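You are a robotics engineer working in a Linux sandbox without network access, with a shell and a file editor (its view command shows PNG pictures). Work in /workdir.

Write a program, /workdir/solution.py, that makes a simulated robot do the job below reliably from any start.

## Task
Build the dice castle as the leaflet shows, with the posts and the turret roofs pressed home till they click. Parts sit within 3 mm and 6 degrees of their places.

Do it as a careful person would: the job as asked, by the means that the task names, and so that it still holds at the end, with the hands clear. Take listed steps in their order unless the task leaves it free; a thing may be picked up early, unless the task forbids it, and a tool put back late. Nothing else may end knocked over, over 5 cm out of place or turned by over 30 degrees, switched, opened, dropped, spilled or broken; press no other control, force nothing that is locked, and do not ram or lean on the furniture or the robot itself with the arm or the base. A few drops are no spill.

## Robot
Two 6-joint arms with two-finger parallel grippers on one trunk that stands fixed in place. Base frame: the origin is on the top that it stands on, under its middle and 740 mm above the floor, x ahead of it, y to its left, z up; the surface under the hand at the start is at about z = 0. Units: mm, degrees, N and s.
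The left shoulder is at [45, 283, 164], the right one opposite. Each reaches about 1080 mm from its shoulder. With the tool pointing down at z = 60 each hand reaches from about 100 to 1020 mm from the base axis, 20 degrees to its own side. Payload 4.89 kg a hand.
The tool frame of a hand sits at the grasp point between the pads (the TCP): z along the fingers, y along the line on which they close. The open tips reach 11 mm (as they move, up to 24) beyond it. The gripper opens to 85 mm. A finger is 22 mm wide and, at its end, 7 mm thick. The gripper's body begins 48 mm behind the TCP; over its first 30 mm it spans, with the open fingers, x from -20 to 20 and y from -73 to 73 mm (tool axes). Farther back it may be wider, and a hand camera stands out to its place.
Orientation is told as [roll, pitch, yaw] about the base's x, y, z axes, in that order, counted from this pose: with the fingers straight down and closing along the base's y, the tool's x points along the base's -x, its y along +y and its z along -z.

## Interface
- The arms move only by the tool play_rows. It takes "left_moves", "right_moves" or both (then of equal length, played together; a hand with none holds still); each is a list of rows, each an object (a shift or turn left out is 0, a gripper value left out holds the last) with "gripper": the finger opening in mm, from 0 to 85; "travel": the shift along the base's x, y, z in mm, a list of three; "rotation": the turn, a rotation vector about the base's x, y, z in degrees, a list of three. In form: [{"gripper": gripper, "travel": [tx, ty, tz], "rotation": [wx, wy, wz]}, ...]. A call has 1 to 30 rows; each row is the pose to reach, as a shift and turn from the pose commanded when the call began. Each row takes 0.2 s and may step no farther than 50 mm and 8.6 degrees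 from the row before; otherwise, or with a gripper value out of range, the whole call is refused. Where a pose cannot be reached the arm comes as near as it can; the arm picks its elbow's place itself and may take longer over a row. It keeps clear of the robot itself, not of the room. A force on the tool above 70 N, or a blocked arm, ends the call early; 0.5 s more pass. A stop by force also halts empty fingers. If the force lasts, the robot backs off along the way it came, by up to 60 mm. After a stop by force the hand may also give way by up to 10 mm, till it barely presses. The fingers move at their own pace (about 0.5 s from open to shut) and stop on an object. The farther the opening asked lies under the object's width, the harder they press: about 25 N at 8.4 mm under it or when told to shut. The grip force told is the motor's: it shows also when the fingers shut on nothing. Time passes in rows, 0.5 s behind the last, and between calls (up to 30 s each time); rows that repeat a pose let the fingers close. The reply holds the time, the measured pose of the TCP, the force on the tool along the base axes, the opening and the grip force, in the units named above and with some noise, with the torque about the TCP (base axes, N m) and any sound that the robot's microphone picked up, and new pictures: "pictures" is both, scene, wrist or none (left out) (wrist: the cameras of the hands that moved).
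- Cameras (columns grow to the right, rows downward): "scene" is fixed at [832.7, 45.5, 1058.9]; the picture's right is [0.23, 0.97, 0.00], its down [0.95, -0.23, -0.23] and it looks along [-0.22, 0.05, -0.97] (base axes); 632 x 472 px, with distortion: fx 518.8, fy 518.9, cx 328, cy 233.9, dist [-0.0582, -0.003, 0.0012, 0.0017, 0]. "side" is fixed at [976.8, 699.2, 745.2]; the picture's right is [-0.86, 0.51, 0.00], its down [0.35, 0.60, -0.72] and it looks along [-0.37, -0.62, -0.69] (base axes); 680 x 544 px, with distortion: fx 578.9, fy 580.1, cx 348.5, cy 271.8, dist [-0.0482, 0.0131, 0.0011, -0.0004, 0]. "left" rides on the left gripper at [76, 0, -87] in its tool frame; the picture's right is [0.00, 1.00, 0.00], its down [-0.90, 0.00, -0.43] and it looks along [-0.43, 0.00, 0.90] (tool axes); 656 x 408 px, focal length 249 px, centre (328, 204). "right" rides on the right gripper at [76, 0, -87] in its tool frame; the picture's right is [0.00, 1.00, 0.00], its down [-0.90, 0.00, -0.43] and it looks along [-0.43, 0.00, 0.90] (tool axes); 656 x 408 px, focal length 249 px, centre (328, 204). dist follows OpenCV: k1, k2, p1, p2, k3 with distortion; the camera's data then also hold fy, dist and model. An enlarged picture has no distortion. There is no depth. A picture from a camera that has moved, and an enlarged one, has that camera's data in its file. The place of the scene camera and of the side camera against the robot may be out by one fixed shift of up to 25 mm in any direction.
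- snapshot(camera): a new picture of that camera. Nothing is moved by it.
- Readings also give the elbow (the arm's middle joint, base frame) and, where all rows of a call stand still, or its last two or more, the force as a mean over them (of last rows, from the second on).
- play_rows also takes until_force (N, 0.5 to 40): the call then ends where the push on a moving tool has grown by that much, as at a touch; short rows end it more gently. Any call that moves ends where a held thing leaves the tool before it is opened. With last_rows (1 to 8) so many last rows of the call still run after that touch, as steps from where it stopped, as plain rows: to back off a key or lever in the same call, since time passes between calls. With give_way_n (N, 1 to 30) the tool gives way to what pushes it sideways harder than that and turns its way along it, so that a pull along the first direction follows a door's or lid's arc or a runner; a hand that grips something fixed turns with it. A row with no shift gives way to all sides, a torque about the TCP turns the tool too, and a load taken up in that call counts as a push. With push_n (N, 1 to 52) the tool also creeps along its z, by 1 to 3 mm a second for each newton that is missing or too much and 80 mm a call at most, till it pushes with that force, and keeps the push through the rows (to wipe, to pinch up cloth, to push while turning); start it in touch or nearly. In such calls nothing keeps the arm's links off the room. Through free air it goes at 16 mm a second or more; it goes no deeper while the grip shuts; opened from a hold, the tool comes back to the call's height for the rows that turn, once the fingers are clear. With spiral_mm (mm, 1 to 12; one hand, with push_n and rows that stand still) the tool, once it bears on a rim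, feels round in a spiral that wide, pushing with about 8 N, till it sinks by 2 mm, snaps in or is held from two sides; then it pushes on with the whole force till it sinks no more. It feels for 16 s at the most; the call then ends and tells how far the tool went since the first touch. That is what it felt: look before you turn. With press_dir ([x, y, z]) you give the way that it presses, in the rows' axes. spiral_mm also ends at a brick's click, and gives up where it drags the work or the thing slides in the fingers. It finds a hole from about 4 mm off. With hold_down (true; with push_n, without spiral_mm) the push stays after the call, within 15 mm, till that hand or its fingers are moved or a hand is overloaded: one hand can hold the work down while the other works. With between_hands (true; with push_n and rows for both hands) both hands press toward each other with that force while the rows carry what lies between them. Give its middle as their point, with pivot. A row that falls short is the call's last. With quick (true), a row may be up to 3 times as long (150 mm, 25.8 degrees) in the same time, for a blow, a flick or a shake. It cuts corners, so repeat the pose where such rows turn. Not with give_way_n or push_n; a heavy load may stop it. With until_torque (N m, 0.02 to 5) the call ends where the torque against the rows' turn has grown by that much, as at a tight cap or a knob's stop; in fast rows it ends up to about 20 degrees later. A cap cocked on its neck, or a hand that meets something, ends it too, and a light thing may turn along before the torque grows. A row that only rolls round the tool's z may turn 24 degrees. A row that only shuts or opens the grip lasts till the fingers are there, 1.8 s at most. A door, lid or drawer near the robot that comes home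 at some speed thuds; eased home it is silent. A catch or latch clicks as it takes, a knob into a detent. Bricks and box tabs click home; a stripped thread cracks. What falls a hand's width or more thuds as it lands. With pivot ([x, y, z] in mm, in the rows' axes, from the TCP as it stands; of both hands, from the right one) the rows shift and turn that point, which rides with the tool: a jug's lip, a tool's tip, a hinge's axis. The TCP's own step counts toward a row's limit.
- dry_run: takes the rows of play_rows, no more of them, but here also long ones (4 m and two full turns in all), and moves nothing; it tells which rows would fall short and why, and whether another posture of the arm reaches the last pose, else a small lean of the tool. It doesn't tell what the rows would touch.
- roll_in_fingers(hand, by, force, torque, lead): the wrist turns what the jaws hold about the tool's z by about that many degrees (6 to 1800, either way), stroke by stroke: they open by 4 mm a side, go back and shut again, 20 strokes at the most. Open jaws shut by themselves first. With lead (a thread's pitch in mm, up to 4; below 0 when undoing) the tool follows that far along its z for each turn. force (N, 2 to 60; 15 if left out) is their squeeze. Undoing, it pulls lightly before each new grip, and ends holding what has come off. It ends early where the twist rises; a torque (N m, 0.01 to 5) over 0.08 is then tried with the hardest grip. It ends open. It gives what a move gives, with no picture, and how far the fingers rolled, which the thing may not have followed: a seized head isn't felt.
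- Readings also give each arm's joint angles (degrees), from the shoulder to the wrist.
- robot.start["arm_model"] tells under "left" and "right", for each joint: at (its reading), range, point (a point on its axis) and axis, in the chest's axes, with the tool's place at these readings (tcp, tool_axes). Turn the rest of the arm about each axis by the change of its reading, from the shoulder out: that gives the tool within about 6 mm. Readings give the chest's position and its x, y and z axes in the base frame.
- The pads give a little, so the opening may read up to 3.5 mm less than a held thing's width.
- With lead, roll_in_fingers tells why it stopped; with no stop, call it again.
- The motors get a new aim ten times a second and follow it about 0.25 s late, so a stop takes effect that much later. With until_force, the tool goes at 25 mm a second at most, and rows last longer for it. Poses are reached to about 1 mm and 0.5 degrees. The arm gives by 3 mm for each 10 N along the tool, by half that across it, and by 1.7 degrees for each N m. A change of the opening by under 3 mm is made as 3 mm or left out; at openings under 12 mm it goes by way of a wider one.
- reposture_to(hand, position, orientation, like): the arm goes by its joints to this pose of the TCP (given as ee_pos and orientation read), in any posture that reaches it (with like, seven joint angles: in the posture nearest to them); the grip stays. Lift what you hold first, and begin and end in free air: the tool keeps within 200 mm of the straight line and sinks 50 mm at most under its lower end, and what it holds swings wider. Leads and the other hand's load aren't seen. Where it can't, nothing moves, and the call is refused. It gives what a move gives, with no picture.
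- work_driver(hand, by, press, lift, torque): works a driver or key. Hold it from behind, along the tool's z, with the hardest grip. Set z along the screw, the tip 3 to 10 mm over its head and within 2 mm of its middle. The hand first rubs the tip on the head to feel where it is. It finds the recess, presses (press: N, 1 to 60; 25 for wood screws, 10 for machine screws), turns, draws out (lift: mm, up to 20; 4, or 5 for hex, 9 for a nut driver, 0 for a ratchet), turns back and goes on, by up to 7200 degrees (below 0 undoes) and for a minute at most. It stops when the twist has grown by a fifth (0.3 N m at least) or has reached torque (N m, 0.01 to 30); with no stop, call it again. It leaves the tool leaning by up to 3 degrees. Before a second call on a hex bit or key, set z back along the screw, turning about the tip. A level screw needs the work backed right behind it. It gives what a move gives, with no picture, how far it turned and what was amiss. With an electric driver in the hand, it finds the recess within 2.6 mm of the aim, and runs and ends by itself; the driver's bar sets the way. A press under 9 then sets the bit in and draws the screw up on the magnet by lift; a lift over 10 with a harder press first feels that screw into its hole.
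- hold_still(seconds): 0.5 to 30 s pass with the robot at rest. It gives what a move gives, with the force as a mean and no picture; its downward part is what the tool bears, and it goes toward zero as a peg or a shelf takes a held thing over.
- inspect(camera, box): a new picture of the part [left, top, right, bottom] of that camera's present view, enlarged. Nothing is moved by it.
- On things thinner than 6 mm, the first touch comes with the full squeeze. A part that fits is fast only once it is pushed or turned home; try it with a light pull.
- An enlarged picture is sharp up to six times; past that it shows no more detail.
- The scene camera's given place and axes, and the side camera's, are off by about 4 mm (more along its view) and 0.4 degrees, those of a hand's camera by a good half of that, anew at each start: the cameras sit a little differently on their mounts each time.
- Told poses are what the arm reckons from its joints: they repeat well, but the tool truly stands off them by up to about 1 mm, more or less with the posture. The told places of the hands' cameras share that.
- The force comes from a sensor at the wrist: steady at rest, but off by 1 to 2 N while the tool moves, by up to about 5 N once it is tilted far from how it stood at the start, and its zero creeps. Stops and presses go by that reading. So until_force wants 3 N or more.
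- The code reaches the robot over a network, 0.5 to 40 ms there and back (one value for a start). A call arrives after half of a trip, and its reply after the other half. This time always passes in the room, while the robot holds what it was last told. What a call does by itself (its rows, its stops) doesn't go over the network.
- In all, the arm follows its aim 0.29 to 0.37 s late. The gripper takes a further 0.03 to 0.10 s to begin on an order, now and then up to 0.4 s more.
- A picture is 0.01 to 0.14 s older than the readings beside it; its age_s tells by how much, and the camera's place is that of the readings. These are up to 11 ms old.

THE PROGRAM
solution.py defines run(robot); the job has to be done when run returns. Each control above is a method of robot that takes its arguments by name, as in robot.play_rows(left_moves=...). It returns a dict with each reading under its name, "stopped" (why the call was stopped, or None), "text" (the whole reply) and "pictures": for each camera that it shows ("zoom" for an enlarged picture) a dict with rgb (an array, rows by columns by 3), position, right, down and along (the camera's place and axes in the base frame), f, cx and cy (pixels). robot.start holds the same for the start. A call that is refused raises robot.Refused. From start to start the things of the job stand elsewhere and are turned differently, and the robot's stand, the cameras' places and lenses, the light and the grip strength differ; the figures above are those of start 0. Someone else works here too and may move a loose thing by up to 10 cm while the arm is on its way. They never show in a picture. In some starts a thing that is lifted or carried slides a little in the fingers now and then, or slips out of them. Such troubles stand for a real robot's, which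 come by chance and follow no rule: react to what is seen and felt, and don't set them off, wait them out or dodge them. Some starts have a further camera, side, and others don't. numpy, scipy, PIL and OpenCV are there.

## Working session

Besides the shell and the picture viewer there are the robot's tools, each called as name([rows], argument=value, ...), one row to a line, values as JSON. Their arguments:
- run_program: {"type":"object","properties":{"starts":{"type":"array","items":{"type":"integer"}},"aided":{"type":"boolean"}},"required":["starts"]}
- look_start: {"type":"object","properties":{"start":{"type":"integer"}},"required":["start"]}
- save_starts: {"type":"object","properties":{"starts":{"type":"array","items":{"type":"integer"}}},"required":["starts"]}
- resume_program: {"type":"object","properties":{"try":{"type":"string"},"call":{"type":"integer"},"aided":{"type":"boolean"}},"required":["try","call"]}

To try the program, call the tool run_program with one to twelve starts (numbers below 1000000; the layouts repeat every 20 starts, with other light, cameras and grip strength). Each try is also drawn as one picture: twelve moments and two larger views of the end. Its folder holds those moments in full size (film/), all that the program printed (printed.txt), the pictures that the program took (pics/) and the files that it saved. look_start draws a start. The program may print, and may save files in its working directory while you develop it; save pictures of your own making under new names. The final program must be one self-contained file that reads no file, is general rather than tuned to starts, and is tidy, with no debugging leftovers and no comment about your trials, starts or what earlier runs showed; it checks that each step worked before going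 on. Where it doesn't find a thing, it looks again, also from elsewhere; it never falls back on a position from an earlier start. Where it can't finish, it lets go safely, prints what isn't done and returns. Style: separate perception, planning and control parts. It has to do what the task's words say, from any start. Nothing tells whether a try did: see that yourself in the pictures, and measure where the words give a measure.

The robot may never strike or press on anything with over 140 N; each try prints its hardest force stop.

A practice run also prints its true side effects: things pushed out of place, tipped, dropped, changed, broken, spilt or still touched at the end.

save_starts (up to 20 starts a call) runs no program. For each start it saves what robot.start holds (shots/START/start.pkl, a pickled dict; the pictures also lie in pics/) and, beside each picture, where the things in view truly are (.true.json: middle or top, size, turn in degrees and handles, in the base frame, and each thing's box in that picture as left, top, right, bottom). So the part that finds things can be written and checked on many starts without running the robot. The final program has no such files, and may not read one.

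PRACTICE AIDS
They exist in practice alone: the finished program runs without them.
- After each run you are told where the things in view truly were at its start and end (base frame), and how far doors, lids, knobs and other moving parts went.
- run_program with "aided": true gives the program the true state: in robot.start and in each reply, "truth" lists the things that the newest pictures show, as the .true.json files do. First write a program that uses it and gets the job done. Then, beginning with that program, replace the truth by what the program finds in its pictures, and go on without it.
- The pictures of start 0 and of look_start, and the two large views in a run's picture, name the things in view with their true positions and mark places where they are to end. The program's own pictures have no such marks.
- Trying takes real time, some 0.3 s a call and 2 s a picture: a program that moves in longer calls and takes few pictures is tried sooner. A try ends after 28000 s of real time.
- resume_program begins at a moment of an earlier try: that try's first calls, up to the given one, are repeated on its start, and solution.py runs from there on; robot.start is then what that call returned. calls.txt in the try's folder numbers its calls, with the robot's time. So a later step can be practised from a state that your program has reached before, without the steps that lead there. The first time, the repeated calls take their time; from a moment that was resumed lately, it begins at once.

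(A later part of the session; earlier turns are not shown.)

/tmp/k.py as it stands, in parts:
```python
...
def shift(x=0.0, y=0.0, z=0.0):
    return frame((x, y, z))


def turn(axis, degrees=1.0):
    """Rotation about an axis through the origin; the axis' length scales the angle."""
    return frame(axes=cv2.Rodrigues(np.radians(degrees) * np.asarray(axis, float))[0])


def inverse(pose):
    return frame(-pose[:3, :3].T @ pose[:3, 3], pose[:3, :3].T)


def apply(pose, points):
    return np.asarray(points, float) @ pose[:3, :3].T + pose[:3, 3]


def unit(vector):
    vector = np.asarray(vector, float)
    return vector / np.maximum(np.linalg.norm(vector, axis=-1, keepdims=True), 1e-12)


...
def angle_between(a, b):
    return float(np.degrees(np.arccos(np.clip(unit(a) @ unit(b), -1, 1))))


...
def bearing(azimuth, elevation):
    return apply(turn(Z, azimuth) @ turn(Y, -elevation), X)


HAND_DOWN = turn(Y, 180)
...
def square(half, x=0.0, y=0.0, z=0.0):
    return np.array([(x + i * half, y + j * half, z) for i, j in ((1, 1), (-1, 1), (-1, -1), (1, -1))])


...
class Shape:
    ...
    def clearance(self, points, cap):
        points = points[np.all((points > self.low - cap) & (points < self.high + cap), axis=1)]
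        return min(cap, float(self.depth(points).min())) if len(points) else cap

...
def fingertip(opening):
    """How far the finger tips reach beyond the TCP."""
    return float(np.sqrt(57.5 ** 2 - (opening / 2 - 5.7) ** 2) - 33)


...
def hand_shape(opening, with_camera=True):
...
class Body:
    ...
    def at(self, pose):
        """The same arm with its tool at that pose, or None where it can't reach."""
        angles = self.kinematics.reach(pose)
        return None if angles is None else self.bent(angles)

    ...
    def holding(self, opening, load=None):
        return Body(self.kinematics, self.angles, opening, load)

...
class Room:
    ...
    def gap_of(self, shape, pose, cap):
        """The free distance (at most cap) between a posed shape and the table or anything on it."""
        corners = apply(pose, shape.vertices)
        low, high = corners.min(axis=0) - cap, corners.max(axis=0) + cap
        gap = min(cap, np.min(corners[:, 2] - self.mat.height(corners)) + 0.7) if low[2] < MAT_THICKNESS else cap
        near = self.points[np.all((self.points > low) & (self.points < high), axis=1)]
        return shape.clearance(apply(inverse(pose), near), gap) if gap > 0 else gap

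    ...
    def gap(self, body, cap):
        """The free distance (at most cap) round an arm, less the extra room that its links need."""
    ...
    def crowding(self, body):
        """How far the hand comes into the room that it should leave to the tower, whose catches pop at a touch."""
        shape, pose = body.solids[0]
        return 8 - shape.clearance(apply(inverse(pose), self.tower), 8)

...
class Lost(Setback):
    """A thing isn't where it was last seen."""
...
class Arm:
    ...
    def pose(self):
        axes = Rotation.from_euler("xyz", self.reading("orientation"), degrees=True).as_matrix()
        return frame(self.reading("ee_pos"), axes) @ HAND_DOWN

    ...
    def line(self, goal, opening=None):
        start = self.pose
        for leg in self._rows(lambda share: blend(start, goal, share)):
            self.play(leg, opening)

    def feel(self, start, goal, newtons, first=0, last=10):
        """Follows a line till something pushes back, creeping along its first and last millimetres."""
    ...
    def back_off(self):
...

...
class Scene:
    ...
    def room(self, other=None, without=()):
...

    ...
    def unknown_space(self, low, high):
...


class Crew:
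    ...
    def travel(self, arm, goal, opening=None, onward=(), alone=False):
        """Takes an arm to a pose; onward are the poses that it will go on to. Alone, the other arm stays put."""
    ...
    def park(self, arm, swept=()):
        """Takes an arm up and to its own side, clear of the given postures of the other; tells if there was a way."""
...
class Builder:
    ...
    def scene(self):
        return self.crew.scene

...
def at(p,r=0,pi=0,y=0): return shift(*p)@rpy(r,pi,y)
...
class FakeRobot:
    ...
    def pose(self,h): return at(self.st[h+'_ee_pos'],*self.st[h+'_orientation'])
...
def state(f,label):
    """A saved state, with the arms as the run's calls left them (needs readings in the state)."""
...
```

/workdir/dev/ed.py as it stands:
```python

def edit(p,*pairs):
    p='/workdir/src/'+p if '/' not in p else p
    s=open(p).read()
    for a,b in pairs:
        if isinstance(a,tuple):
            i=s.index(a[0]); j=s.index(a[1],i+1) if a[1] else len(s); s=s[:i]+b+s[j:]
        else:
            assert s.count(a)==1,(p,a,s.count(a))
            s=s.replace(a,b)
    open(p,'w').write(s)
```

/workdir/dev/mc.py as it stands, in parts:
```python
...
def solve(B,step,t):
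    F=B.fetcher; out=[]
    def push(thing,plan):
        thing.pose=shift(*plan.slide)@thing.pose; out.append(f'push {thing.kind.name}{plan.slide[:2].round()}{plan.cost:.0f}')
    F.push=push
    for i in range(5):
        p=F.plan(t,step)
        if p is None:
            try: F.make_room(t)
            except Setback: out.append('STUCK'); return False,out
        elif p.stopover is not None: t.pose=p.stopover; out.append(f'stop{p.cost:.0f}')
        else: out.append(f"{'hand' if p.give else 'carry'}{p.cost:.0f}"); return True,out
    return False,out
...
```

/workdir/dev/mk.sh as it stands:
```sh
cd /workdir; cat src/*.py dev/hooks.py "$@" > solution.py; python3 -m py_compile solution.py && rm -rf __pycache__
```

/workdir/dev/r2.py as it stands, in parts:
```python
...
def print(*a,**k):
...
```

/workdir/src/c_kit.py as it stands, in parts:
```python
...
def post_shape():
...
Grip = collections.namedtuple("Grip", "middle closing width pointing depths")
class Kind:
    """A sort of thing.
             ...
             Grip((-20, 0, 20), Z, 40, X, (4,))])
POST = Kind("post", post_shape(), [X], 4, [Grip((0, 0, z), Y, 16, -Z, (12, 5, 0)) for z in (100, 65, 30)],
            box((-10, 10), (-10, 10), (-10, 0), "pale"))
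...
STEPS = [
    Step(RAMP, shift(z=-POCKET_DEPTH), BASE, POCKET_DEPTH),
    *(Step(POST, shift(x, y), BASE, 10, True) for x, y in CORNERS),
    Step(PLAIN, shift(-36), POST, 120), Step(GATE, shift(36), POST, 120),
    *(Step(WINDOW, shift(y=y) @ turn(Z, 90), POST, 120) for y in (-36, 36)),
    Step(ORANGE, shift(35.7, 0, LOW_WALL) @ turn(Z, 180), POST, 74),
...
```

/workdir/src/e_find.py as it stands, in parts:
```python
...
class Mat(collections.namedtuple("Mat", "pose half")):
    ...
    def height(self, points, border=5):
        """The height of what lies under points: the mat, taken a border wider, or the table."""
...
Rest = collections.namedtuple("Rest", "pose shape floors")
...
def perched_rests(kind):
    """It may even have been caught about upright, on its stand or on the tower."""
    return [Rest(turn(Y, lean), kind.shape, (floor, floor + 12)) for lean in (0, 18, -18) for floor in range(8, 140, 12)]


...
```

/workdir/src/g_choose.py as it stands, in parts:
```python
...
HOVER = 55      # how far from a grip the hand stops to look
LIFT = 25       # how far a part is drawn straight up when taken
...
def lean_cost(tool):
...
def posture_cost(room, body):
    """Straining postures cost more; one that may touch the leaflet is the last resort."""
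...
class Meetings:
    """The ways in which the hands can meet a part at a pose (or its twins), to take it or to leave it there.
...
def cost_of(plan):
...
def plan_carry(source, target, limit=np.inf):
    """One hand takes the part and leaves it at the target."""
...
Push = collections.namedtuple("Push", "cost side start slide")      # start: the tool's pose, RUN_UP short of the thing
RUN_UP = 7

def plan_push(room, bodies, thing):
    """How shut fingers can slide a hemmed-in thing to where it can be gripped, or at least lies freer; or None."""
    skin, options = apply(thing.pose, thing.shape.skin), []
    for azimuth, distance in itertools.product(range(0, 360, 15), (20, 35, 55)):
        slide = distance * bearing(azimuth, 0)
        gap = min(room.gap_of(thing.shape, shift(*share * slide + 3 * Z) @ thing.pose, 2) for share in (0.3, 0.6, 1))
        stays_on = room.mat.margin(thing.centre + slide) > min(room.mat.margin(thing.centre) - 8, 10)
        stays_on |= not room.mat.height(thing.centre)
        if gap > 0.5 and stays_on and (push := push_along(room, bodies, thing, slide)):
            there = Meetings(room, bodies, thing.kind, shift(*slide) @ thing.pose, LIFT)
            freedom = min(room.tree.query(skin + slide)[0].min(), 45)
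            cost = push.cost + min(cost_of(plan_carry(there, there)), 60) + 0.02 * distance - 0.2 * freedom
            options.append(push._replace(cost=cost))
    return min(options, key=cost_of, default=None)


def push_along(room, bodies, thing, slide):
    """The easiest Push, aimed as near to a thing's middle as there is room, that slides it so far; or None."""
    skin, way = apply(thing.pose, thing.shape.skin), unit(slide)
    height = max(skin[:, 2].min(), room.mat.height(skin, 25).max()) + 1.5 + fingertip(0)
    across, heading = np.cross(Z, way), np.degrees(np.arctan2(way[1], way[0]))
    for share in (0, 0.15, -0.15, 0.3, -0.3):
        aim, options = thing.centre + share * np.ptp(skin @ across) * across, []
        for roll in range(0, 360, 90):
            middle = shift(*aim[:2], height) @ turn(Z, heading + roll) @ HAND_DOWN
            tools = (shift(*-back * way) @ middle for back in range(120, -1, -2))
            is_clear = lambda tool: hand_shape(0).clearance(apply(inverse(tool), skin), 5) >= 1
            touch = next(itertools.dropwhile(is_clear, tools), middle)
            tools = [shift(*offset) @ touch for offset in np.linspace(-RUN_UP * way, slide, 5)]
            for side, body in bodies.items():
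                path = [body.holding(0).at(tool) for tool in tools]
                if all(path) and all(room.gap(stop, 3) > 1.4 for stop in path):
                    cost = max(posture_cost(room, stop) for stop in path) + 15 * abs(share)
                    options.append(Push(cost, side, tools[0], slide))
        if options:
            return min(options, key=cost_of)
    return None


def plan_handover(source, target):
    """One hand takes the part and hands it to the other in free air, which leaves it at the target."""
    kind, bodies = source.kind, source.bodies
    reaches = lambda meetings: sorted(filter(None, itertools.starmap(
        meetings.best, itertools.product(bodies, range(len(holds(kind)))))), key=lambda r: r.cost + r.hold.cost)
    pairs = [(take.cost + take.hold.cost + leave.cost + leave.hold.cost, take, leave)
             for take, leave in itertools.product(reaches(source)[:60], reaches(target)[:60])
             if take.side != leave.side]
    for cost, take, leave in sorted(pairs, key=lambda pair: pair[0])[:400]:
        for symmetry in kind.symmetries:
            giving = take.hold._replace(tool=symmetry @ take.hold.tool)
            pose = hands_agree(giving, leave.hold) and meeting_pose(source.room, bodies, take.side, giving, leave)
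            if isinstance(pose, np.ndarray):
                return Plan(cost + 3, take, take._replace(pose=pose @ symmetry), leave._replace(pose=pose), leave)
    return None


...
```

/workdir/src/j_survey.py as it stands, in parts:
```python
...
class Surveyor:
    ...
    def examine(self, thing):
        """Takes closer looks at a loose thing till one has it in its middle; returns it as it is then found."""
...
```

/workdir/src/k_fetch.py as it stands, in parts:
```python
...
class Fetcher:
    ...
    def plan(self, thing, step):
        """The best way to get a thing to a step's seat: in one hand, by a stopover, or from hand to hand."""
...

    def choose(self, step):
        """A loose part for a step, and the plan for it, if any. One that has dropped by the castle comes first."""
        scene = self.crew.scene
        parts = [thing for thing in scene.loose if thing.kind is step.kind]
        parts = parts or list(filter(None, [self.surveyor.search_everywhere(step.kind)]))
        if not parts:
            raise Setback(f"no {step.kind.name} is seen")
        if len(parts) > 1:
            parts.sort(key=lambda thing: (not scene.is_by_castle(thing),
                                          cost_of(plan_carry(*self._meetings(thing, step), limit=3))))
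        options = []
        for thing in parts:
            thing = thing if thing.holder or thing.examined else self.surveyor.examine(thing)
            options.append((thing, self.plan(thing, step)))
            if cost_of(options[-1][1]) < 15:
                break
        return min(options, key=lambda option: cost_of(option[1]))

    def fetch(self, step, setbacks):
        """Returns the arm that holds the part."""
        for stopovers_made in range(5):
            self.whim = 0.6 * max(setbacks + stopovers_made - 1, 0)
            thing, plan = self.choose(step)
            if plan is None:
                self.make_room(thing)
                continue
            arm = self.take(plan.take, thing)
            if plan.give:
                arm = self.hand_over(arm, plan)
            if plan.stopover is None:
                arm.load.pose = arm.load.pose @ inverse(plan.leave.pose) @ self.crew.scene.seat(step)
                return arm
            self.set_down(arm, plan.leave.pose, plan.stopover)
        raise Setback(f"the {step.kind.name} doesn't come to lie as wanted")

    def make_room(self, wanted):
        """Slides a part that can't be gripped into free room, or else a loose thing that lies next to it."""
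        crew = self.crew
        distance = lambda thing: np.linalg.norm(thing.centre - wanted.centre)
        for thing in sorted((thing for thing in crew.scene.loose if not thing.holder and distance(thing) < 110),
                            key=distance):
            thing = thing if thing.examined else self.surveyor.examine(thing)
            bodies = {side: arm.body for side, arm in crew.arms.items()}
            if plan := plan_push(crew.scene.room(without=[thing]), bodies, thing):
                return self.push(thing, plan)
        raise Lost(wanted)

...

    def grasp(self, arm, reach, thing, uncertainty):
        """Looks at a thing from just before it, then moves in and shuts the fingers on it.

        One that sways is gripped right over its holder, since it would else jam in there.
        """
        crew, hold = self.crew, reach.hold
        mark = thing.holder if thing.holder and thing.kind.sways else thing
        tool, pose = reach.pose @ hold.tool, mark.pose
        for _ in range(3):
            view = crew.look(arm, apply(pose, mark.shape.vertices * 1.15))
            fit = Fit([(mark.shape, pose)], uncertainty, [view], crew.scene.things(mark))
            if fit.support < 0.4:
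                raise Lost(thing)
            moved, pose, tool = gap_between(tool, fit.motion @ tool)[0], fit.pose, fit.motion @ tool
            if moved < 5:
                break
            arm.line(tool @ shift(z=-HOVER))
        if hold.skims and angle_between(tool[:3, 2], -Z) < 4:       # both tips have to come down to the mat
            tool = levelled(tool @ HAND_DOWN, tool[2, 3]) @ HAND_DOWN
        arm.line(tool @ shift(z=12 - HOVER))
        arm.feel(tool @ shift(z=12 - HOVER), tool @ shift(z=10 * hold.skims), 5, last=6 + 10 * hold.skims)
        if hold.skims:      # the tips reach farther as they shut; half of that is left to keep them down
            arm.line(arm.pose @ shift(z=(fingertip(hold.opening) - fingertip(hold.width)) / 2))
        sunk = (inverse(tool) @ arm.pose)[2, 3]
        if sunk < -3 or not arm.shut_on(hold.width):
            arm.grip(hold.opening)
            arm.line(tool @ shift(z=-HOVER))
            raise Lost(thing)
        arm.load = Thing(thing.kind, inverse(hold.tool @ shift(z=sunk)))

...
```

```bash
cd /workdir; cp -r src /tmp/src_v2; cat > /tmp/e.py <<'E'
exec(open('/workdir/dev/ed.py').read())
edit('g_choose.py',(("def plan_push(room","def plan_handover("),'''def plan_push(room, bodies, thing):
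    """How shut fingers can slide a hemmed-in thing to where it can be gripped, or at least lies freer; or None."""
    skin, options = apply(thing.pose, thing.shape.skin), []
    margin = min(room.mat.margin(thing.centre) - 8, 10) if room.mat.height(thing.centre) else -np.inf
    for azimuth in range(0, 360, 15):
        for distance in (20, 35, 55, 80, 110):
            slide = distance * bearing(azimuth, 0)
            poses = [shift(*share * slide + 3 * Z) @ thing.pose for share in np.linspace(0.2, 1, 5)]
            is_free = all(room.gap_of(thing.shape, pose, 2) > 0.5 for pose in poses)
            push = is_free and room.mat.margin(thing.centre + slide) > margin and push_along(room, bodies, thing, slide)
            if not push:
                break
            there = Meetings(room, bodies, thing.kind, shift(*slide) @ thing.pose, LIFT)
            grip, freedom = min(cost_of(plan_carry(there, there)), 60), min(room.tree.query(skin + slide)[0].min(), 45)
            options.append(push._replace(cost=push.cost + grip + 0.03 * distance + 0.2 * (45 - freedom)))
            if grip < 3:
                break
    return min(options, key=cost_of, default=None)


def push_along(room, bodies, thing, slide):
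    """The easiest Push, with a hand as upright and as near to a thing's middle as may be, for a slide; or None."""
    skin, way, best = apply(thing.pose, thing.shape.skin), unit(slide), None
    across, heading = np.cross(Z, way), turn(Z, np.degrees(np.arctan2(way[1], way[0])))
    floor = max(skin[:, 2].min(), room.mat.height(skin, 25).max()) + 1.5
    leans = [(0, 0), (25, 0), (-25, 0), (0, 25), (0, -25), (45, 0), (-45, 0), (0, -45)]
    for share, lean, roll in itertools.product((0, 0.15, -0.15, 0.3, -0.3), leans, range(0, 360, 90)):
        axes = heading @ turn((*lean, 0)) @ turn(Z, roll) @ HAND_DOWN
        aim, least = thing.centre + share * np.ptp(skin @ across) * across, 15 * abs(share) + lean_cost(axes)
        touch = first_touch(axes, (*aim[:2], floor), way, skin) if least < cost_of(best) else None
        if touch is not None:
            offsets = [rise * Z - RUN_UP * way for rise in (0, 20, HOVER)] + list(np.linspace(slide / 5, slide, 5))
            tools = [shift(*offset) @ touch for offset in offsets]
            for side, body in bodies.items():
                push = Push(least + path_cost(room, body.holding(0), tools), side, tools[0], slide)
                best = min(best, push, key=cost_of)
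    return best


def first_touch(axes, aim, way, skin):
    """The pose in which shut fingers, whose lowest edge heads for an aim this way, first meet a skin; or None."""
    tips = apply(axes, square(1, z=fingertip(0)) * (11, 7.5, 1))
    tool, ahead = shift(*aim - tips[tips[:, 2] < tips[:, 2].min() + 0.1].mean(axis=0)) @ axes, 120
    while (gap := hand_shape(0).clearance(apply(inverse(shift(*-ahead * way) @ tool), skin), 40)) > 1.5 and ahead > 0:
        ahead -= gap - 0.5
    return shift(*-ahead * way) @ tool if ahead > 0 else None


def path_cost(room, body, tools):
    """What the hardest of some tool poses costs an arm; infinite unless all are free."""
    cost = 0
    for tool in tools:
        stop = room.gap_of(body.solids[0][0], tool, 2) > 1.4 and body.at(tool)
        if not stop or room.gap(stop, 2) < 1.4:
            return np.inf
        cost = max(cost, posture_cost(room, stop) + 0.15 * room.crowding(stop) ** 2)
    return cost


'''))
edit('k_fetch.py',
('''            options.append((thing, self.plan(thing, step)))
''','''            options.append((thing, self.plan(thing, step) or self.plan_push(thing)))
'''),
('''    def choose(self, step):''','''    def plan_push(self, thing):
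        bodies = {side: arm.body for side, arm in self.crew.arms.items()}
        return None if thing.holder else plan_push(self.crew.scene.room(without=[thing]), bodies, thing)

    def choose(self, step):'''),
('''            if plan is None:
                self.make_room(thing)
                continue
''','''            if not isinstance(plan, Plan):
                self.push(*((thing, plan) if plan else self.choose_neighbour(thing)))
                continue
'''),
(("    def make_room(self","    def grasp(self"),'''    def choose_neighbour(self, wanted):
        """A loose thing that lies next to a hemmed-in part, and the push that takes it away."""
        distance = lambda thing: np.linalg.norm(thing.centre - wanted.centre)
        for thing in sorted(self.crew.scene.loose, key=distance):
            if 0 < distance(thing) < 110 and not thing.holder:
                thing = thing if thing.examined else self.surveyor.examine(thing)
                if plan := self.plan_push(thing):
                    return thing, plan
        raise Lost(wanted)

    def push(self, thing, plan):
        """Feels for what the thing lies on, and then slides the shut fingers along just over that."""
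        arm, way, above = self.crew.arms[plan.side], unit(plan.slide), shift(z=HOVER) @ plan.start
        self.crew.travel(arm, above, 0, [plan.start, shift(*plan.slide) @ plan.start])
        thing.examined = False
        arm.feel(above, shift(z=-5) @ plan.start, 4, last=13)
        if arm.pose[2, 3] < plan.start[2, 3] + 1:
            start = shift(z=arm.pose[2, 3] - plan.start[2, 3] + 0.8) @ plan.start
            arm.line(start)
            arm.feel(start, shift(*plan.slide + RUN_UP * way) @ start, 8, last=0)
            thing.pose = shift(*(arm.pose - start)[:3, 3] - RUN_UP * way) @ thing.pose
            arm.line(shift(*-3 * way) @ arm.pose)
        arm.back_off()

'''))
edit('c_kit.py',('''POST = Kind("post", post_shape(), [X], 4, [Grip((0, 0, z), Y, 16, -Z, (12, 5, 0)) for z in (100, 65, 30)],''',
'''POST = Kind("post", post_shape(), [X], 4, [Grip((0, 0, z), Y, 16, -Z, (12, 5, 0)) for z in (100, 65, 30, 4)],'''))
edit('j_survey.py',('''        scene = self.crew.scene
        self.searches += 1
        scene.unknown = [scene.unknown_space(points.min(axis=0), points.max(axis=0))]
        try:''','''        scene = self.crew.scene
        self.searches += 1
        block = scene.unknown_space(points.min(axis=0), points.max(axis=0))
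        for arm in self.crew.arms.values():
            if block.shape.clearance(arm.body.skin, 1) < 1:
                self.crew.park(arm)
        scene.unknown = [block]
        try:'''))
edit('e_find.py',('''    return [Rest(turn(Y, lean), kind.shape, (floor, floor + 12)) for lean in (0, 18, -18) for floor in range(8, 140, 12)]''',
'''    return [Rest(turn(Y, lean), kind.shape, (low, low + 12)) for lean in (0, 18, -18) for low in range(8, 140, 12)]'''))
E
python3 /tmp/e.py; awk 'length>120{print FILENAME": "FNR": "length}' src/*.py
python3 - <<'E'
s=open('/workdir/dev/mc.py').read()
s=s.replace('''        p=F.plan(t,step)
        if p is None:
            try: F.make_room(t)
            except Setback: out.append('STUCK'); return False,out
''','''        p=F.plan(t,step) or F.plan_push(t)
        if not isinstance(p,Plan):
            try: push(*((t,p) if p else F.choose_neighbour(t)))
            except Setback: out.append('STUCK'); return False,out
''').replace("{plan.cost:.0f}')","{plan.cost:.0f}/{angle_between(plan.start[:3,2],-Z):.0f}deg')")
open('/workdir/dev/mc.py','w').write(s)
E
sh dev/build.sh; cat > /tmp/t2.py <<'E'
src=open('/workdir/dev/mc.py').read().split("if __name__")[0]; exec(src)
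for lab in ('1a1','4','4a3'):
    B=state(f'/workdir/runs/052_start18/state_{lab}.pkl'); sc=B.scene
    if lab=='1a1':
        t=[x for x in state('/workdir/runs/052_start18/state_4.pkl').scene.loose if x.kind is POST][0]; sc.loose.append(t); sc.lost=[]
    elif sc.lost: t=sc.lost.pop(); sc.loose.append(t)
    else: t=[x for x in sc.loose if x.kind is POST][0]
    for x in sc.loose: x.examined=True
    t0=time.time(); print(lab,solve(B,STEPS[len(sc.castle)-1],t),time.time()-t0,flush=True)
E
(timeout 500 python3 /tmp/t2.py > /tmp/o2.txt 2>&1 &); timeout 500 python3 dev/mc.py "[1010,1014,1008,1029,1036]" 0,5,6,7,8,9,10,11,12,13,14,15,16,17; cat /tmp/o2.txt
```

```text
1010 OK   052_start3/13 roof [-72.  41.] push roof[ 0. 20.]10/25deg stop5 carry0 51s
1014 OK   038_start75/12 roof [-16. -85.] push roof[ 53. -14.]5/25deg stop7 carry3 97s
1008 OK   052_start3/8 window wall [-36. 253.] push window wall[ 18. -30.]11/0deg hand6 10s
1029 OK   041_start85/5 plain wall [-37. 124.] push plain wall[10. 17.]68/45deg push plain wall[14. 53.]16/25deg hand6 42s
1036 OK   052_start19/9 orange baffle [ 21. 116.] push orange baffle[  5. -19.]68/0deg push orange baffle[-34.   9.]9/0deg stop13 hand5 32s
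1a1 (True, ['hand7']) 10.689470052719116
4 (True, ['hand7']) 14.235383749008179
4a3 (True, ['push post[ -5. -19.]15/45deg', 'hand8']) 99.114426612854
```

```bash
cd /workdir; grep -E "STATE (4|4a3) " runs/052_start18/log.txt; echo 5 > dev/upto.txt; echo /workdir/runs/052_start18/state_4a3.pkl > dev/resume.txt; sh dev/mk.sh dev/trace.py dev/r2.py
```

```text
[  386] STATE 4 call 168 t 407.1
[ 1127] STATE 4a3 call 330 t 1219.3
```

resume_program(try="052_start18", call=330, aided=true)

```text
start 18: the program ran to its end; ended at 1575 s after 109 calls; force stops 0; side effects: none; picture: runs/053_start18/film.png
truly, at the start (base frame, mm): dice ramp middle [645.0, -277.0, 26.0], turned 3.0 degrees; battlement ring middle [420.0, -243.0, 16.0], turned -80.0 degrees; gate wall middle [501.0, 175.0, 56.0], turned 90.0 degrees; plain wall middle [501.0, 275.0, 56.0], turned 90.0 degrees; window wall middle [530.0, 359.0, 62.0], turned -180.0 degrees; window wall middle [530.0, 420.0, 62.0], turned -180.0 degrees; orange baffle middle [601.0, 418.0, 26.0], turned -85.0 degrees; yellow baffle middle [631.0, 285.0, 58.0], turned 90.0 degrees; banner middle [730.0, 185.0, 44.0], turned 90.0 degrees; banner middle [730.0, 285.0, 44.0], turned 90.0 degrees; corner post middle [500.0, -95.0, 71.0], turned 90.0 degrees; corner post middle [500.0, -160.0, 71.0], turned 90.0 degrees; corner post middle [500.0, -225.0, 71.0], turned 90.0 degrees; corner post middle [500.0, -290.0, 71.0], turned 90.0 degrees; turret roof middle [643.0, -57.0, 14.0], turned 24.0 degrees; turret roof middle [462.0, 6.0, 14.0], turned 80.0 degrees
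truly, at the end (base frame, mm): dice ramp middle [583.0, 35.0, 29.0], turned 90.0 degrees; battlement ring middle [420.0, -243.0, 16.0], turned -80.0 degrees; gate wall middle [497.0, 175.0, 56.0], turned 90.0 degrees; plain wall middle [502.0, 275.0, 56.0], turned 90.0 degrees; window wall middle [530.0, 357.0, 61.0], turned 180.0 degrees; window wall middle [530.0, 420.0, 62.0], turned -180.0 degrees; orange baffle middle [602.0, 418.0, 26.0], turned -85.0 degrees; yellow baffle middle [631.0, 285.0, 58.0], turned 90.0 degrees; banner middle [730.0, 185.0, 44.0], turned 90.0 degrees; banner middle [730.0, 285.0, 44.0], turned 90.0 degrees; corner post middle [619.0, 71.0, 75.0], turned -178.0 degrees; corner post middle [547.0, -1.0, 75.0], turned 91.0 degrees; corner post middle [619.0, -1.0, 75.0], turned 90.0 degrees; corner post middle [547.0, 71.0, 75.0], turned 91.0 degrees; turret roof middle [643.0, -57.0, 14.0], turned 24.0 degrees; turret roof middle [421.0, 114.0, 8.0], turned 79.0 degrees
stopped at 5 []
```

```bash
cd /workdir; grep -E "STEP|heard|plan |PRINT|PUSH|grip |search " runs/053_start18/log.txt | cut -c1-170; echo 6 > dev/upto.txt; echo /workdir/runs/044_start99/state_5a4.pkl > dev/resume.txt; cat dev/few.py; sh dev/mk.sh dev/trace.py dev/r2.py dev/few.py
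```

```text
[  431] STEP 4 post
[  448]   search post 3 views -> [511.7  -2.6  14.6] rpy[ 101.1   89.6 -175.7] tilt 90 s0.74 truth-model [ 0.8 -0.  -0.5] tilt 90 turn None (2s)
[  461]   search post 3 views -> [511.8  -2.2  14.1] rpy[-84.1  89.2  -1. ] tilt 90 s0.72 truth-model [ 0.7 -0.4 -0.2] tilt 90 turn None (2s)
[  474]   plan post [511.8  -2.2  14.1] rpy[-84.1  89.2  -1. ] truth-model [ 0.7 -0.4 -0.2] tilt 90 turn None NONE
[  515]   PUSH post left [ -5. -19.   0.] 15.3
[  547]   search post 3 views -> [509.3 -21.4  14.8] rpy[-98.2  89.  -13.9] tilt 90 s0.74 truth-model [ 0.3 -0.3 -0.7] tilt 90 turn None (1s)
[  558]   plan post [509.3 -21.4  14.8] rpy[-98.2  89.  -13.9] truth-model [ 0.3 -0.3 -0.7] tilt 90 turn None NONE
[  598]   PUSH post left [ 0. 35.  0.] 14.9
[  627]   search post 3 views -> [510.9   9.6  15.6] rpy[-93.2  83.8  -8.2] tilt 90 s0.71 truth-model [-0.7  1.6 -1.2] tilt 90 turn None (1s)
[  648]   plan post [510.9   9.6  15.6] rpy[-93.2  83.8  -8.2] truth-model [-0.7  1.6 -1.2] tilt 90 turn None 5.8 l6w16_l0
[  659]     grip 0 -> 16.4 F[-0.7, 0.0, 1.2] z39.9 gf22.1
[  675]     grip 30 -> 30.4 F[-1.3, -0.2, 1.1] z40.5 gf0.1
[  688]   search post 3 views -> [ 678.1 -207.9   13.9] rpy[-90.   89.   -0.2] tilt 90 s0.80 truth-model [-0.3 -0.1  0.1] tilt 90 turn None (1s)
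[  689]   plan post [ 678.1 -207.9   13.9] rpy[-90.   89.   -0.2] truth-model [-0.3 -0.1  0.1] tilt 90 turn None 3.3 l30w16>l60
[  696]     grip 0 -> 16.0 F[1.0, -1.1, 1.0] z35.1 gf22.1
[  714]     grip 30 -> 30.4 F[1.9, -2.2, 1.0] z134.3 gf0.0
[  721]   #421 t1542.2 l {} pos[618.9, 71.0, 163.4] F[-1.1, -0.4, 14.9] w0.0 heard: snap 
[  736]   #437 t1571.8 l {} pos[546.8, 71.2, 163.2] F[-0.9, -1.0, 24.5] w0.0 heard: snap 

Builder.ATTEMPTS=2
```

resume_program(try="044_start99", call=490, aided=true)

```text
start 99: the program ran to its end; ended at 1625 s after 190 calls; force stops 0; side effects: none; picture: runs/054_start99/film.png
truly, at the start (base frame, mm): dice ramp middle [595.0, -181.0, 26.0], turned 57.0 degrees; battlement ring middle [594.0, -67.0, 19.0], turned 0.0 degrees; gate wall middle [501.0, 275.0, 56.0], turned 90.0 degrees; plain wall middle [501.0, 375.0, 56.0], turned 90.0 degrees; window wall middle [530.0, 459.0, 62.0], turned -180.0 degrees; window wall middle [530.0, 519.0, 62.0], turned -180.0 degrees; orange baffle middle [634.0, 275.0, 46.0], turned 90.0 degrees; yellow baffle middle [631.0, 385.0, 58.0], turned 90.0 degrees; banner middle [730.0, 285.0, 44.0], turned 90.0 degrees; banner middle [730.0, 385.0, 44.0], turned 90.0 degrees; corner post middle [500.0, 5.0, 71.0], turned 90.0 degrees; corner post middle [500.0, -60.0, 71.0], turned 90.0 degrees; corner post middle [500.0, -125.0, 71.0], turned 90.0 degrees; corner post middle [500.0, -190.0, 71.0], turned 90.0 degrees; turret roof middle [671.0, -158.0, 14.0], turned 62.0 degrees; turret roof middle [444.0, -102.0, 8.0], turned 52.0 degrees
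truly, at the end (base frame, mm): dice ramp middle [585.0, 135.0, 29.0], turned 90.0 degrees; battlement ring middle [595.0, -68.0, 19.0], turned 0.0 degrees; gate wall middle [503.0, 275.0, 56.0], turned 90.0 degrees; plain wall middle [564.0, 388.0, 8.0], turned 153.0 degrees; window wall middle [531.0, 457.0, 61.0], turned -180.0 degrees; window wall middle [530.0, 517.0, 61.0], turned -180.0 degrees; orange baffle middle [634.0, 275.0, 46.0], turned 90.0 degrees; yellow baffle middle [631.0, 385.0, 58.0], turned 90.0 degrees; banner middle [730.0, 285.0, 44.0], turned 90.0 degrees; banner middle [730.0, 385.0, 44.0], turned 90.0 degrees; corner post middle [548.0, 171.0, 75.0], turned 90.0 degrees; corner post middle [620.0, 171.0, 77.0], turned 90.0 degrees; corner post middle [548.0, 99.0, 75.0], turned -90.0 degrees; corner post middle [620.0, 99.0, 75.0], turned 90.0 degrees; turret roof middle [671.0, -158.0, 14.0], turned 62.0 degrees; turret roof middle [444.0, -102.0, 8.0], turned 55.0 degrees
GAVE UP ["5:plain wall doesn't come to lie as wanted", "5:plain wall doesn't come to lie as wanted"]
```

```bash
cd /workdir; grep -E "STEP|heard|plan |PRINT|PUSH|grip |until_force" runs/054_start99/log.txt | cut -c1-170 | head -50; ls runs/054_start99/ | head -30; ls runs/054_start99/pics | wc -l
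```

```text
[    0] STEP 5 plain wall
[   25]   plan plain wall [531.5 354.6   8.6] rpy[ 66.7  88.6 121.8] truth-model [-0.  -0.6 -1. ] tilt 90 turn None NONE
[   27]   PUSH plain wall left [ -0. -35.   0.] 16.0
[   33]   #507 t1094.8 l {'until_force': 4} pos[528.1, 434.0, 30.0] F[0.1, 0.2, 0.9] w0.0 stopped in row 13 (left hand): TOUCH 
[   36]   #509 t1098.0 l {'until_force': 8} pos[528.0, 416.2, 31.0] F[0.2, 5.1, 2.5] w0.0 stopped in row 3 (left hand): TOUCH 
[   51]   plan plain wall [539.2 345.4   9.1] rpy[-82.3  89.8 -20.9] truth-model [ 0.8 -0.2 -1.2] tilt 90 turn None NONE
[   54]   PUSH plain wall left [ -0. -35.   0.] 15.9
[   61]   #519 t1135.4 l {'until_force': 4} pos[532.8, 432.6, 33.3] F[-0.2, 0.6, 1.6] w0.0 stopped in row 13 (left hand): TOUCH 
[   64]   #521 t1139.1 l {'until_force': 8} pos[532.5, 389.6, 34.5] F[0.1, 1.5, 0.7] w0.0  
[   90]   plan plain wall [539.3 345.7   8.8] rpy[-91.7  89.5 -30.4] truth-model [ 0.7 -0.6 -0.8] tilt 90 turn None NONE
[   94]   PUSH plain wall left [ -0. -35.   0.] 16.0
[   99]   #538 t1190.7 l {'until_force': 4} pos[532.8, 433.0, 33.6] F[-1.1, -0.2, 2.0] w0.0 stopped in row 12 (left hand): TOUCH 
[  101]   #540 t1194.5 l {'until_force': 8} pos[531.7, 389.9, 35.1] F[-0.8, 1.6, -0.4] w0.0  
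[  125]   plan plain wall [539.4 345.7   8.6] rpy[-53.6  89.8   7.6] truth-model [ 0.6 -0.5 -0.7] tilt 90 turn None NONE
[  129]   PUSH plain wall left [ -0. -35.   0.] 16.0
[  134]   #558 t1252.5 l {'until_force': 4} pos[533.1, 433.0, 33.1] F[-0.3, 0.5, 1.5] w0.0 stopped in row 12 (left hand): TOUCH 
[  137]   #560 t1256.2 l {'until_force': 8} pos[532.0, 390.2, 33.7] F[0.3, 0.7, -0.1] w0.0  
[  162]   plan plain wall [539.2 345.6   9.1] rpy[-90.5  88.8 -29.1] truth-model [ 0.9 -0.4 -1.1] tilt 90 turn None NONE
[  166]   PUSH plain wall left [ -0. -35.   0.] 15.8
[  173]   #579 t1317.1 l {'until_force': 4} pos[533.0, 432.1, 33.2] F[0.0, -0.1, 1.4] w0.0 stopped in row 12 (left hand): TOUCH 
[  176]   #581 t1320.8 l {'until_force': 8} pos[532.2, 389.3, 33.9] F[0.4, 0.0, -0.4] w0.0  
[  177] PRINT Setback: the plain wall doesn't come to lie as wanted
[  202]   plan plain wall [539.8 345.3   9.1] rpy[ 120.    89.6 -178.6] truth-model [ 0.3 -0.2 -0.9] tilt 90 turn None NONE
[  205]   PUSH plain wall left [ -0. -35.   0.] 16.0
[  211]   #599 t1379.1 l {'until_force': 4} pos[533.8, 432.4, 33.3] F[0.0, 1.1, 1.4] w0.0 stopped in row 13 (left hand): TOUCH 
[  214]   #601 t1382.8 l {'until_force': 8} pos[532.5, 389.7, 33.7] F[0.0, 0.9, 0.1] w0.0  
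[  240]   plan plain wall [539.3 345.1   8.8] rpy[-42.4  89.4  18.9] truth-model [ 0.8 -0.  -1.2] tilt 90 turn None NONE
[  244]   PUSH plain wall left [ -0. -35.   0.] 15.9
[  250]   #619 t1442.3 l {'until_force': 4} pos[533.0, 431.4, 29.9] F[-0.2, 0.1, 1.0] w0.0 stopped in row 13 (left hand): TOUCH 
[  253]   #621 t1445.3 l {'until_force': 8} pos[532.8, 416.9, 32.8] F[-0.2, 2.1, 3.8] w0.0 stopped in row 3 (left hand): TOUCH 
[  269]   plan plain wall [541.5 343.3   8.9] rpy[ 8.6 89.8 71.4] truth-model [-0.3  0.2 -1.1] tilt 90 turn None NONE
[  272]   PUSH plain wall left [ -0. -35.   0.] 16.0
[  279]   #633 t1484.5 l {'until_force': 4} pos[533.9, 430.4, 33.4] F[0.0, 0.4, 2.0] w0.0 stopped in row 12 (left hand): TOUCH 
[  281]   #635 t1488.3 l {'until_force': 8} pos[533.9, 388.5, 34.2] F[0.3, 0.9, -0.3] w0.0  
[  308]   plan plain wall [541.6 343.4   9. ] rpy[110.4  89.4 173.3] truth-model [-0.4  0.1 -0.8] tilt 90 turn None NONE
[  311]   PUSH plain wall left [ -0. -35.   0.] 16.0
[  317]   #653 t1545.8 l {'until_force': 4} pos[534.1, 430.6, 33.4] F[-0.2, 0.6, 1.4] w0.0 stopped in row 12 (left hand): TOUCH 
[  319]   #655 t1549.5 l {'until_force': 8} pos[533.5, 389.5, 34.4] F[-0.2, 0.8, -0.2] w0.0  
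[  345]   plan plain wall [541.2 343.5   9. ] rpy[-108.8   89.7  -45.9] truth-model [-0.  -0.  -0.9] tilt 90 turn None NONE
[  349]   PUSH plain wall left [ -0. -35.   0.] 16.0
[  355]   #673 t1606.2 l {'until_force': 4} pos[534.2, 431.0, 33.3] F[0.1, 0.2, 1.8] w0.0 stopped in row 11 (left hand): TOUCH 
[  358]   #675 t1610.0 l {'until_force': 8} pos[534.1, 388.8, 33.3] F[0.1, 1.2, -0.2] w0.0  
[  359] PRINT Setback: the plain wall doesn't come to lie as wanted
[  359] PRINT Not done: plain wall, gate wall, window wall, window wall, orange baffle, yellow baffle, ring, roof, roof, roof, roof, banner, banner
calls.txt
film
film.png
log.txt
pics
printed.txt
search001.pkl
search002.pkl
search003.pkl
search004.pkl
search005.pkl
search006.pkl
search007.pkl
search008.pkl
search009.pkl
solution.py
state_5a1.pkl
112
```

View /workdir/runs/054_start99/film.png

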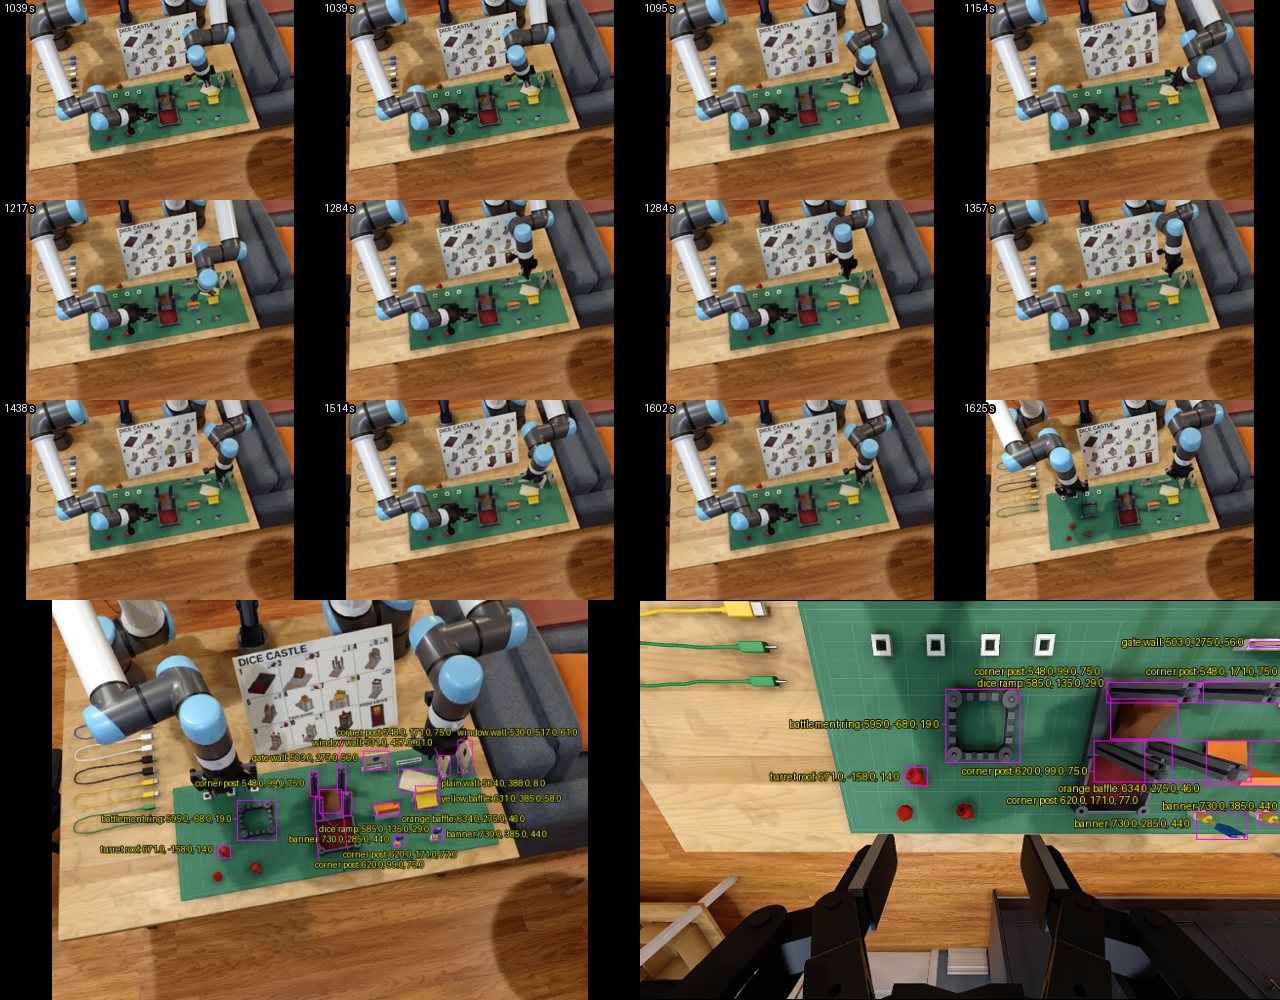

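```bash
cd /workdir; cat > /tmp/e.py <<'E'
exec(open('/workdir/dev/ed.py').read())
edit('g_choose.py',
('''    floor = max(skin[:, 2].min(), room.mat.height(skin, 25).max()) + 1.5
''','''    floor = max(skin[:, 2].min() - 2, room.mat.height(skin, 25).max())
'''),
('''            tools = [shift(*offset) @ touch for offset in offsets]
''','''            tools = [shift(*offset + 1.5 * Z) @ touch for offset in offsets]
'''))
E
python3 /tmp/e.py; sh dev/mk.sh dev/trace.py dev/r2.py dev/few.py
```

```text
(no output)
```

resume_program(try="044_start99", call=490, aided=true)

```text
start 99: the program ran to its end; ended at 1437 s after 117 calls; force stops 0; side effects: none; picture: runs/055_start99/film.png
truly, at the start (base frame, mm): dice ramp middle [595.0, -181.0, 26.0], turned 57.0 degrees; battlement ring middle [594.0, -67.0, 19.0], turned 0.0 degrees; gate wall middle [501.0, 275.0, 56.0], turned 90.0 degrees; plain wall middle [501.0, 375.0, 56.0], turned 90.0 degrees; window wall middle [530.0, 459.0, 62.0], turned -180.0 degrees; window wall middle [530.0, 519.0, 62.0], turned -180.0 degrees; orange baffle middle [634.0, 275.0, 46.0], turned 90.0 degrees; yellow baffle middle [631.0, 385.0, 58.0], turned 90.0 degrees; banner middle [730.0, 285.0, 44.0], turned 90.0 degrees; banner middle [730.0, 385.0, 44.0], turned 90.0 degrees; corner post middle [500.0, 5.0, 71.0], turned 90.0 degrees; corner post middle [500.0, -60.0, 71.0], turned 90.0 degrees; corner post middle [500.0, -125.0, 71.0], turned 90.0 degrees; corner post middle [500.0, -190.0, 71.0], turned 90.0 degrees; turret roof middle [671.0, -158.0, 14.0], turned 62.0 degrees; turret roof middle [444.0, -102.0, 8.0], turned 52.0 degrees
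truly, at the end (base frame, mm): dice ramp middle [585.0, 135.0, 29.0], turned 90.0 degrees; battlement ring middle [595.0, -68.0, 19.0], turned 0.0 degrees; gate wall middle [500.0, 275.0, 56.0], turned 90.0 degrees; plain wall middle [564.0, 388.0, 8.0], turned 152.0 degrees; window wall middle [531.0, 463.0, 61.0], turned -180.0 degrees; window wall middle [530.0, 517.0, 61.0], turned -180.0 degrees; orange baffle middle [634.0, 275.0, 46.0], turned 90.0 degrees; yellow baffle middle [631.0, 385.0, 58.0], turned 90.0 degrees; banner middle [730.0, 285.0, 44.0], turned 90.0 degrees; banner middle [730.0, 385.0, 44.0], turned 90.0 degrees; corner post middle [548.0, 171.0, 75.0], turned 90.0 degrees; corner post middle [620.0, 171.0, 77.0], turned 90.0 degrees; corner post middle [548.0, 99.0, 75.0], turned -90.0 degrees; corner post middle [620.0, 99.0, 75.0], turned 90.0 degrees; turret roof middle [671.0, -158.0, 14.0], turned 62.0 degrees; turret roof middle [444.0, -102.0, 8.0], turned 55.0 degrees
GAVE UP ["5:plain wall doesn't come to lie as wanted", "5:plain wall doesn't come to lie as wanted"]
```

```bash
cd /workdir; grep -E "STEP|heard|plan |PRINT|PUSH|grip |until_force|flipped" runs/055_start99/log.txt | cut -c1-170 | head -50
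```

```text
[    0] STEP 5 plain wall
[   26]   plan plain wall [531.6 354.5   8.7] rpy[ 62.7  88.8 117.8] truth-model [-0.1 -0.5 -1.2] tilt 90 turn None NONE
[   28]   PUSH plain wall left [ -0. -35.   0.] 15.9
[   35]   #507 t1094.3 l {'until_force': 4} pos[527.7, 433.7, 30.0] F[0.3, 0.2, 1.1] w0.0 stopped in row 13 (left hand): TOUCH 
[   38]   #509 t1097.4 l {'until_force': 8} pos[528.4, 417.1, 32.9] F[-0.3, -0.8, 4.2] w0.0 stopped in row 3 (left hand): TOUCH 
[   54]   plan plain wall [533.5 350.9   8.9] rpy[-68.6  89.5 -11.8] truth-model [ 0.1  0.3 -1. ] tilt 90 turn None NONE
[   56]   PUSH plain wall left [ -0. -35.   0.] 15.9
[   63]   #519 t1133.4 l {'until_force': 4} pos[529.0, 431.0, 29.8] F[0.7, 0.9, 1.3] w0.0 stopped in row 13 (left hand): TOUCH 
[   66]   #521 t1136.5 l {'until_force': 8} pos[528.9, 416.1, 31.0] F[-0.5, 4.5, 2.2] w0.0 stopped in row 3 (left hand): TOUCH 
[   82]   plan plain wall [540.7 344.7   8.6] rpy[-5.5 89.7 56.5] truth-model [-0.2 -0.9 -0.9] tilt 90 turn None NONE
[   85]   PUSH plain wall left [ -0. -35.   0.] 16.0
[   92]   #533 t1173.0 l {'until_force': 4} pos[534.0, 431.9, 33.5] F[-0.6, 0.1, 1.4] w0.0 stopped in row 11 (left hand): TOUCH 
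[  109]   plan plain wall [540.3 344.6   8.8] rpy[-97.9  89.5 -35.9] truth-model [ 0.2 -0.7 -0.7] tilt 90 turn None NONE
[  112]   PUSH plain wall left [ -0. -35.   0.] 16.0
[  118]   #543 t1208.3 l {'until_force': 4} pos[533.7, 431.7, 33.5] F[-0.1, 1.1, 1.7] w0.0 stopped in row 12 (left hand): TOUCH 
[  135]   plan plain wall [540.3 344.4   9. ] rpy[-95.1  89.8 -33.1] truth-model [ 0.3 -0.5 -0.9] tilt 90 turn None NONE
[  138]   PUSH plain wall left [ -0. -35.   0.] 16.0
[  144]   #553 t1246.4 l {'until_force': 4} pos[533.5, 431.5, 33.2] F[-0.6, -0.1, 0.9] w0.0 stopped in row 11 (left hand): TOUCH 
[  145] PRINT Setback: the plain wall doesn't come to lie as wanted
[  158]   plan plain wall [540.3 344.8   8.7] rpy[-37.8  89.2  24.2] truth-model [ 0.3 -1.  -1.3] tilt 90 turn None NONE
[  161]   PUSH plain wall left [ -0. -35.   0.] 16.0
[  167]   #563 t1280.6 l {'until_force': 4} pos[533.9, 431.3, 33.3] F[-0.3, 0.5, 2.2] w0.0 stopped in row 11 (left hand): TOUCH 
[  181]   plan plain wall [540.  344.5   9. ] rpy[-104.5   89.8  -42.4] truth-model [ 0.6 -0.6 -1. ] tilt 90 turn None NONE
[  184]   PUSH plain wall left [ -0. -35.   0.] 15.9
[  189]   #572 t1315.6 l {'until_force': 4} pos[533.6, 432.0, 33.4] F[-0.9, 0.2, 1.3] w0.0 stopped in row 11 (left hand): TOUCH 
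[  203]   plan plain wall [540.5 344.6   8.7] rpy[-12.   89.7  50.1] truth-model [ 0.1 -0.8 -0.9] tilt 90 turn None NONE
[  206]   PUSH plain wall left [ -0. -35.   0.] 16.0
[  212]   #583 t1352.6 l {'until_force': 4} pos[533.9, 432.2, 33.4] F[-1.2, 0.4, 1.6] w0.0 stopped in row 11 (left hand): TOUCH 
[  225]   plan plain wall [540.1 344.5   8.6] rpy[-88.   89.6 -26.1] truth-model [ 0.4 -0.6 -0.6] tilt 90 turn None NONE
[  228]   PUSH plain wall left [ -0. -35.   0.] 16.1
[  233]   #593 t1387.2 l {'until_force': 4} pos[533.3, 431.5, 33.3] F[-0.2, 0.5, 1.5] w0.0 stopped in row 11 (left hand): TOUCH 
[  246]   plan plain wall [540.2 344.1   8.8] rpy[ 58.5  89.7 120.7] truth-model [ 0.4 -0.3 -0.9] tilt 90 turn None NONE
[  249]   PUSH plain wall left [ -0. -35.   0.] 16.0
[  254]   #603 t1424.1 l {'until_force': 4} pos[533.2, 431.5, 33.2] F[-0.2, 0.5, 1.1] w0.0 stopped in row 11 (left hand): TOUCH 
[  255] PRINT Setback: the plain wall doesn't come to lie as wanted
[  255] PRINT Not done: plain wall, gate wall, window wall, window wall, orange baffle, yellow baffle, ring, roof, roof, roof, roof, banner, banner
```

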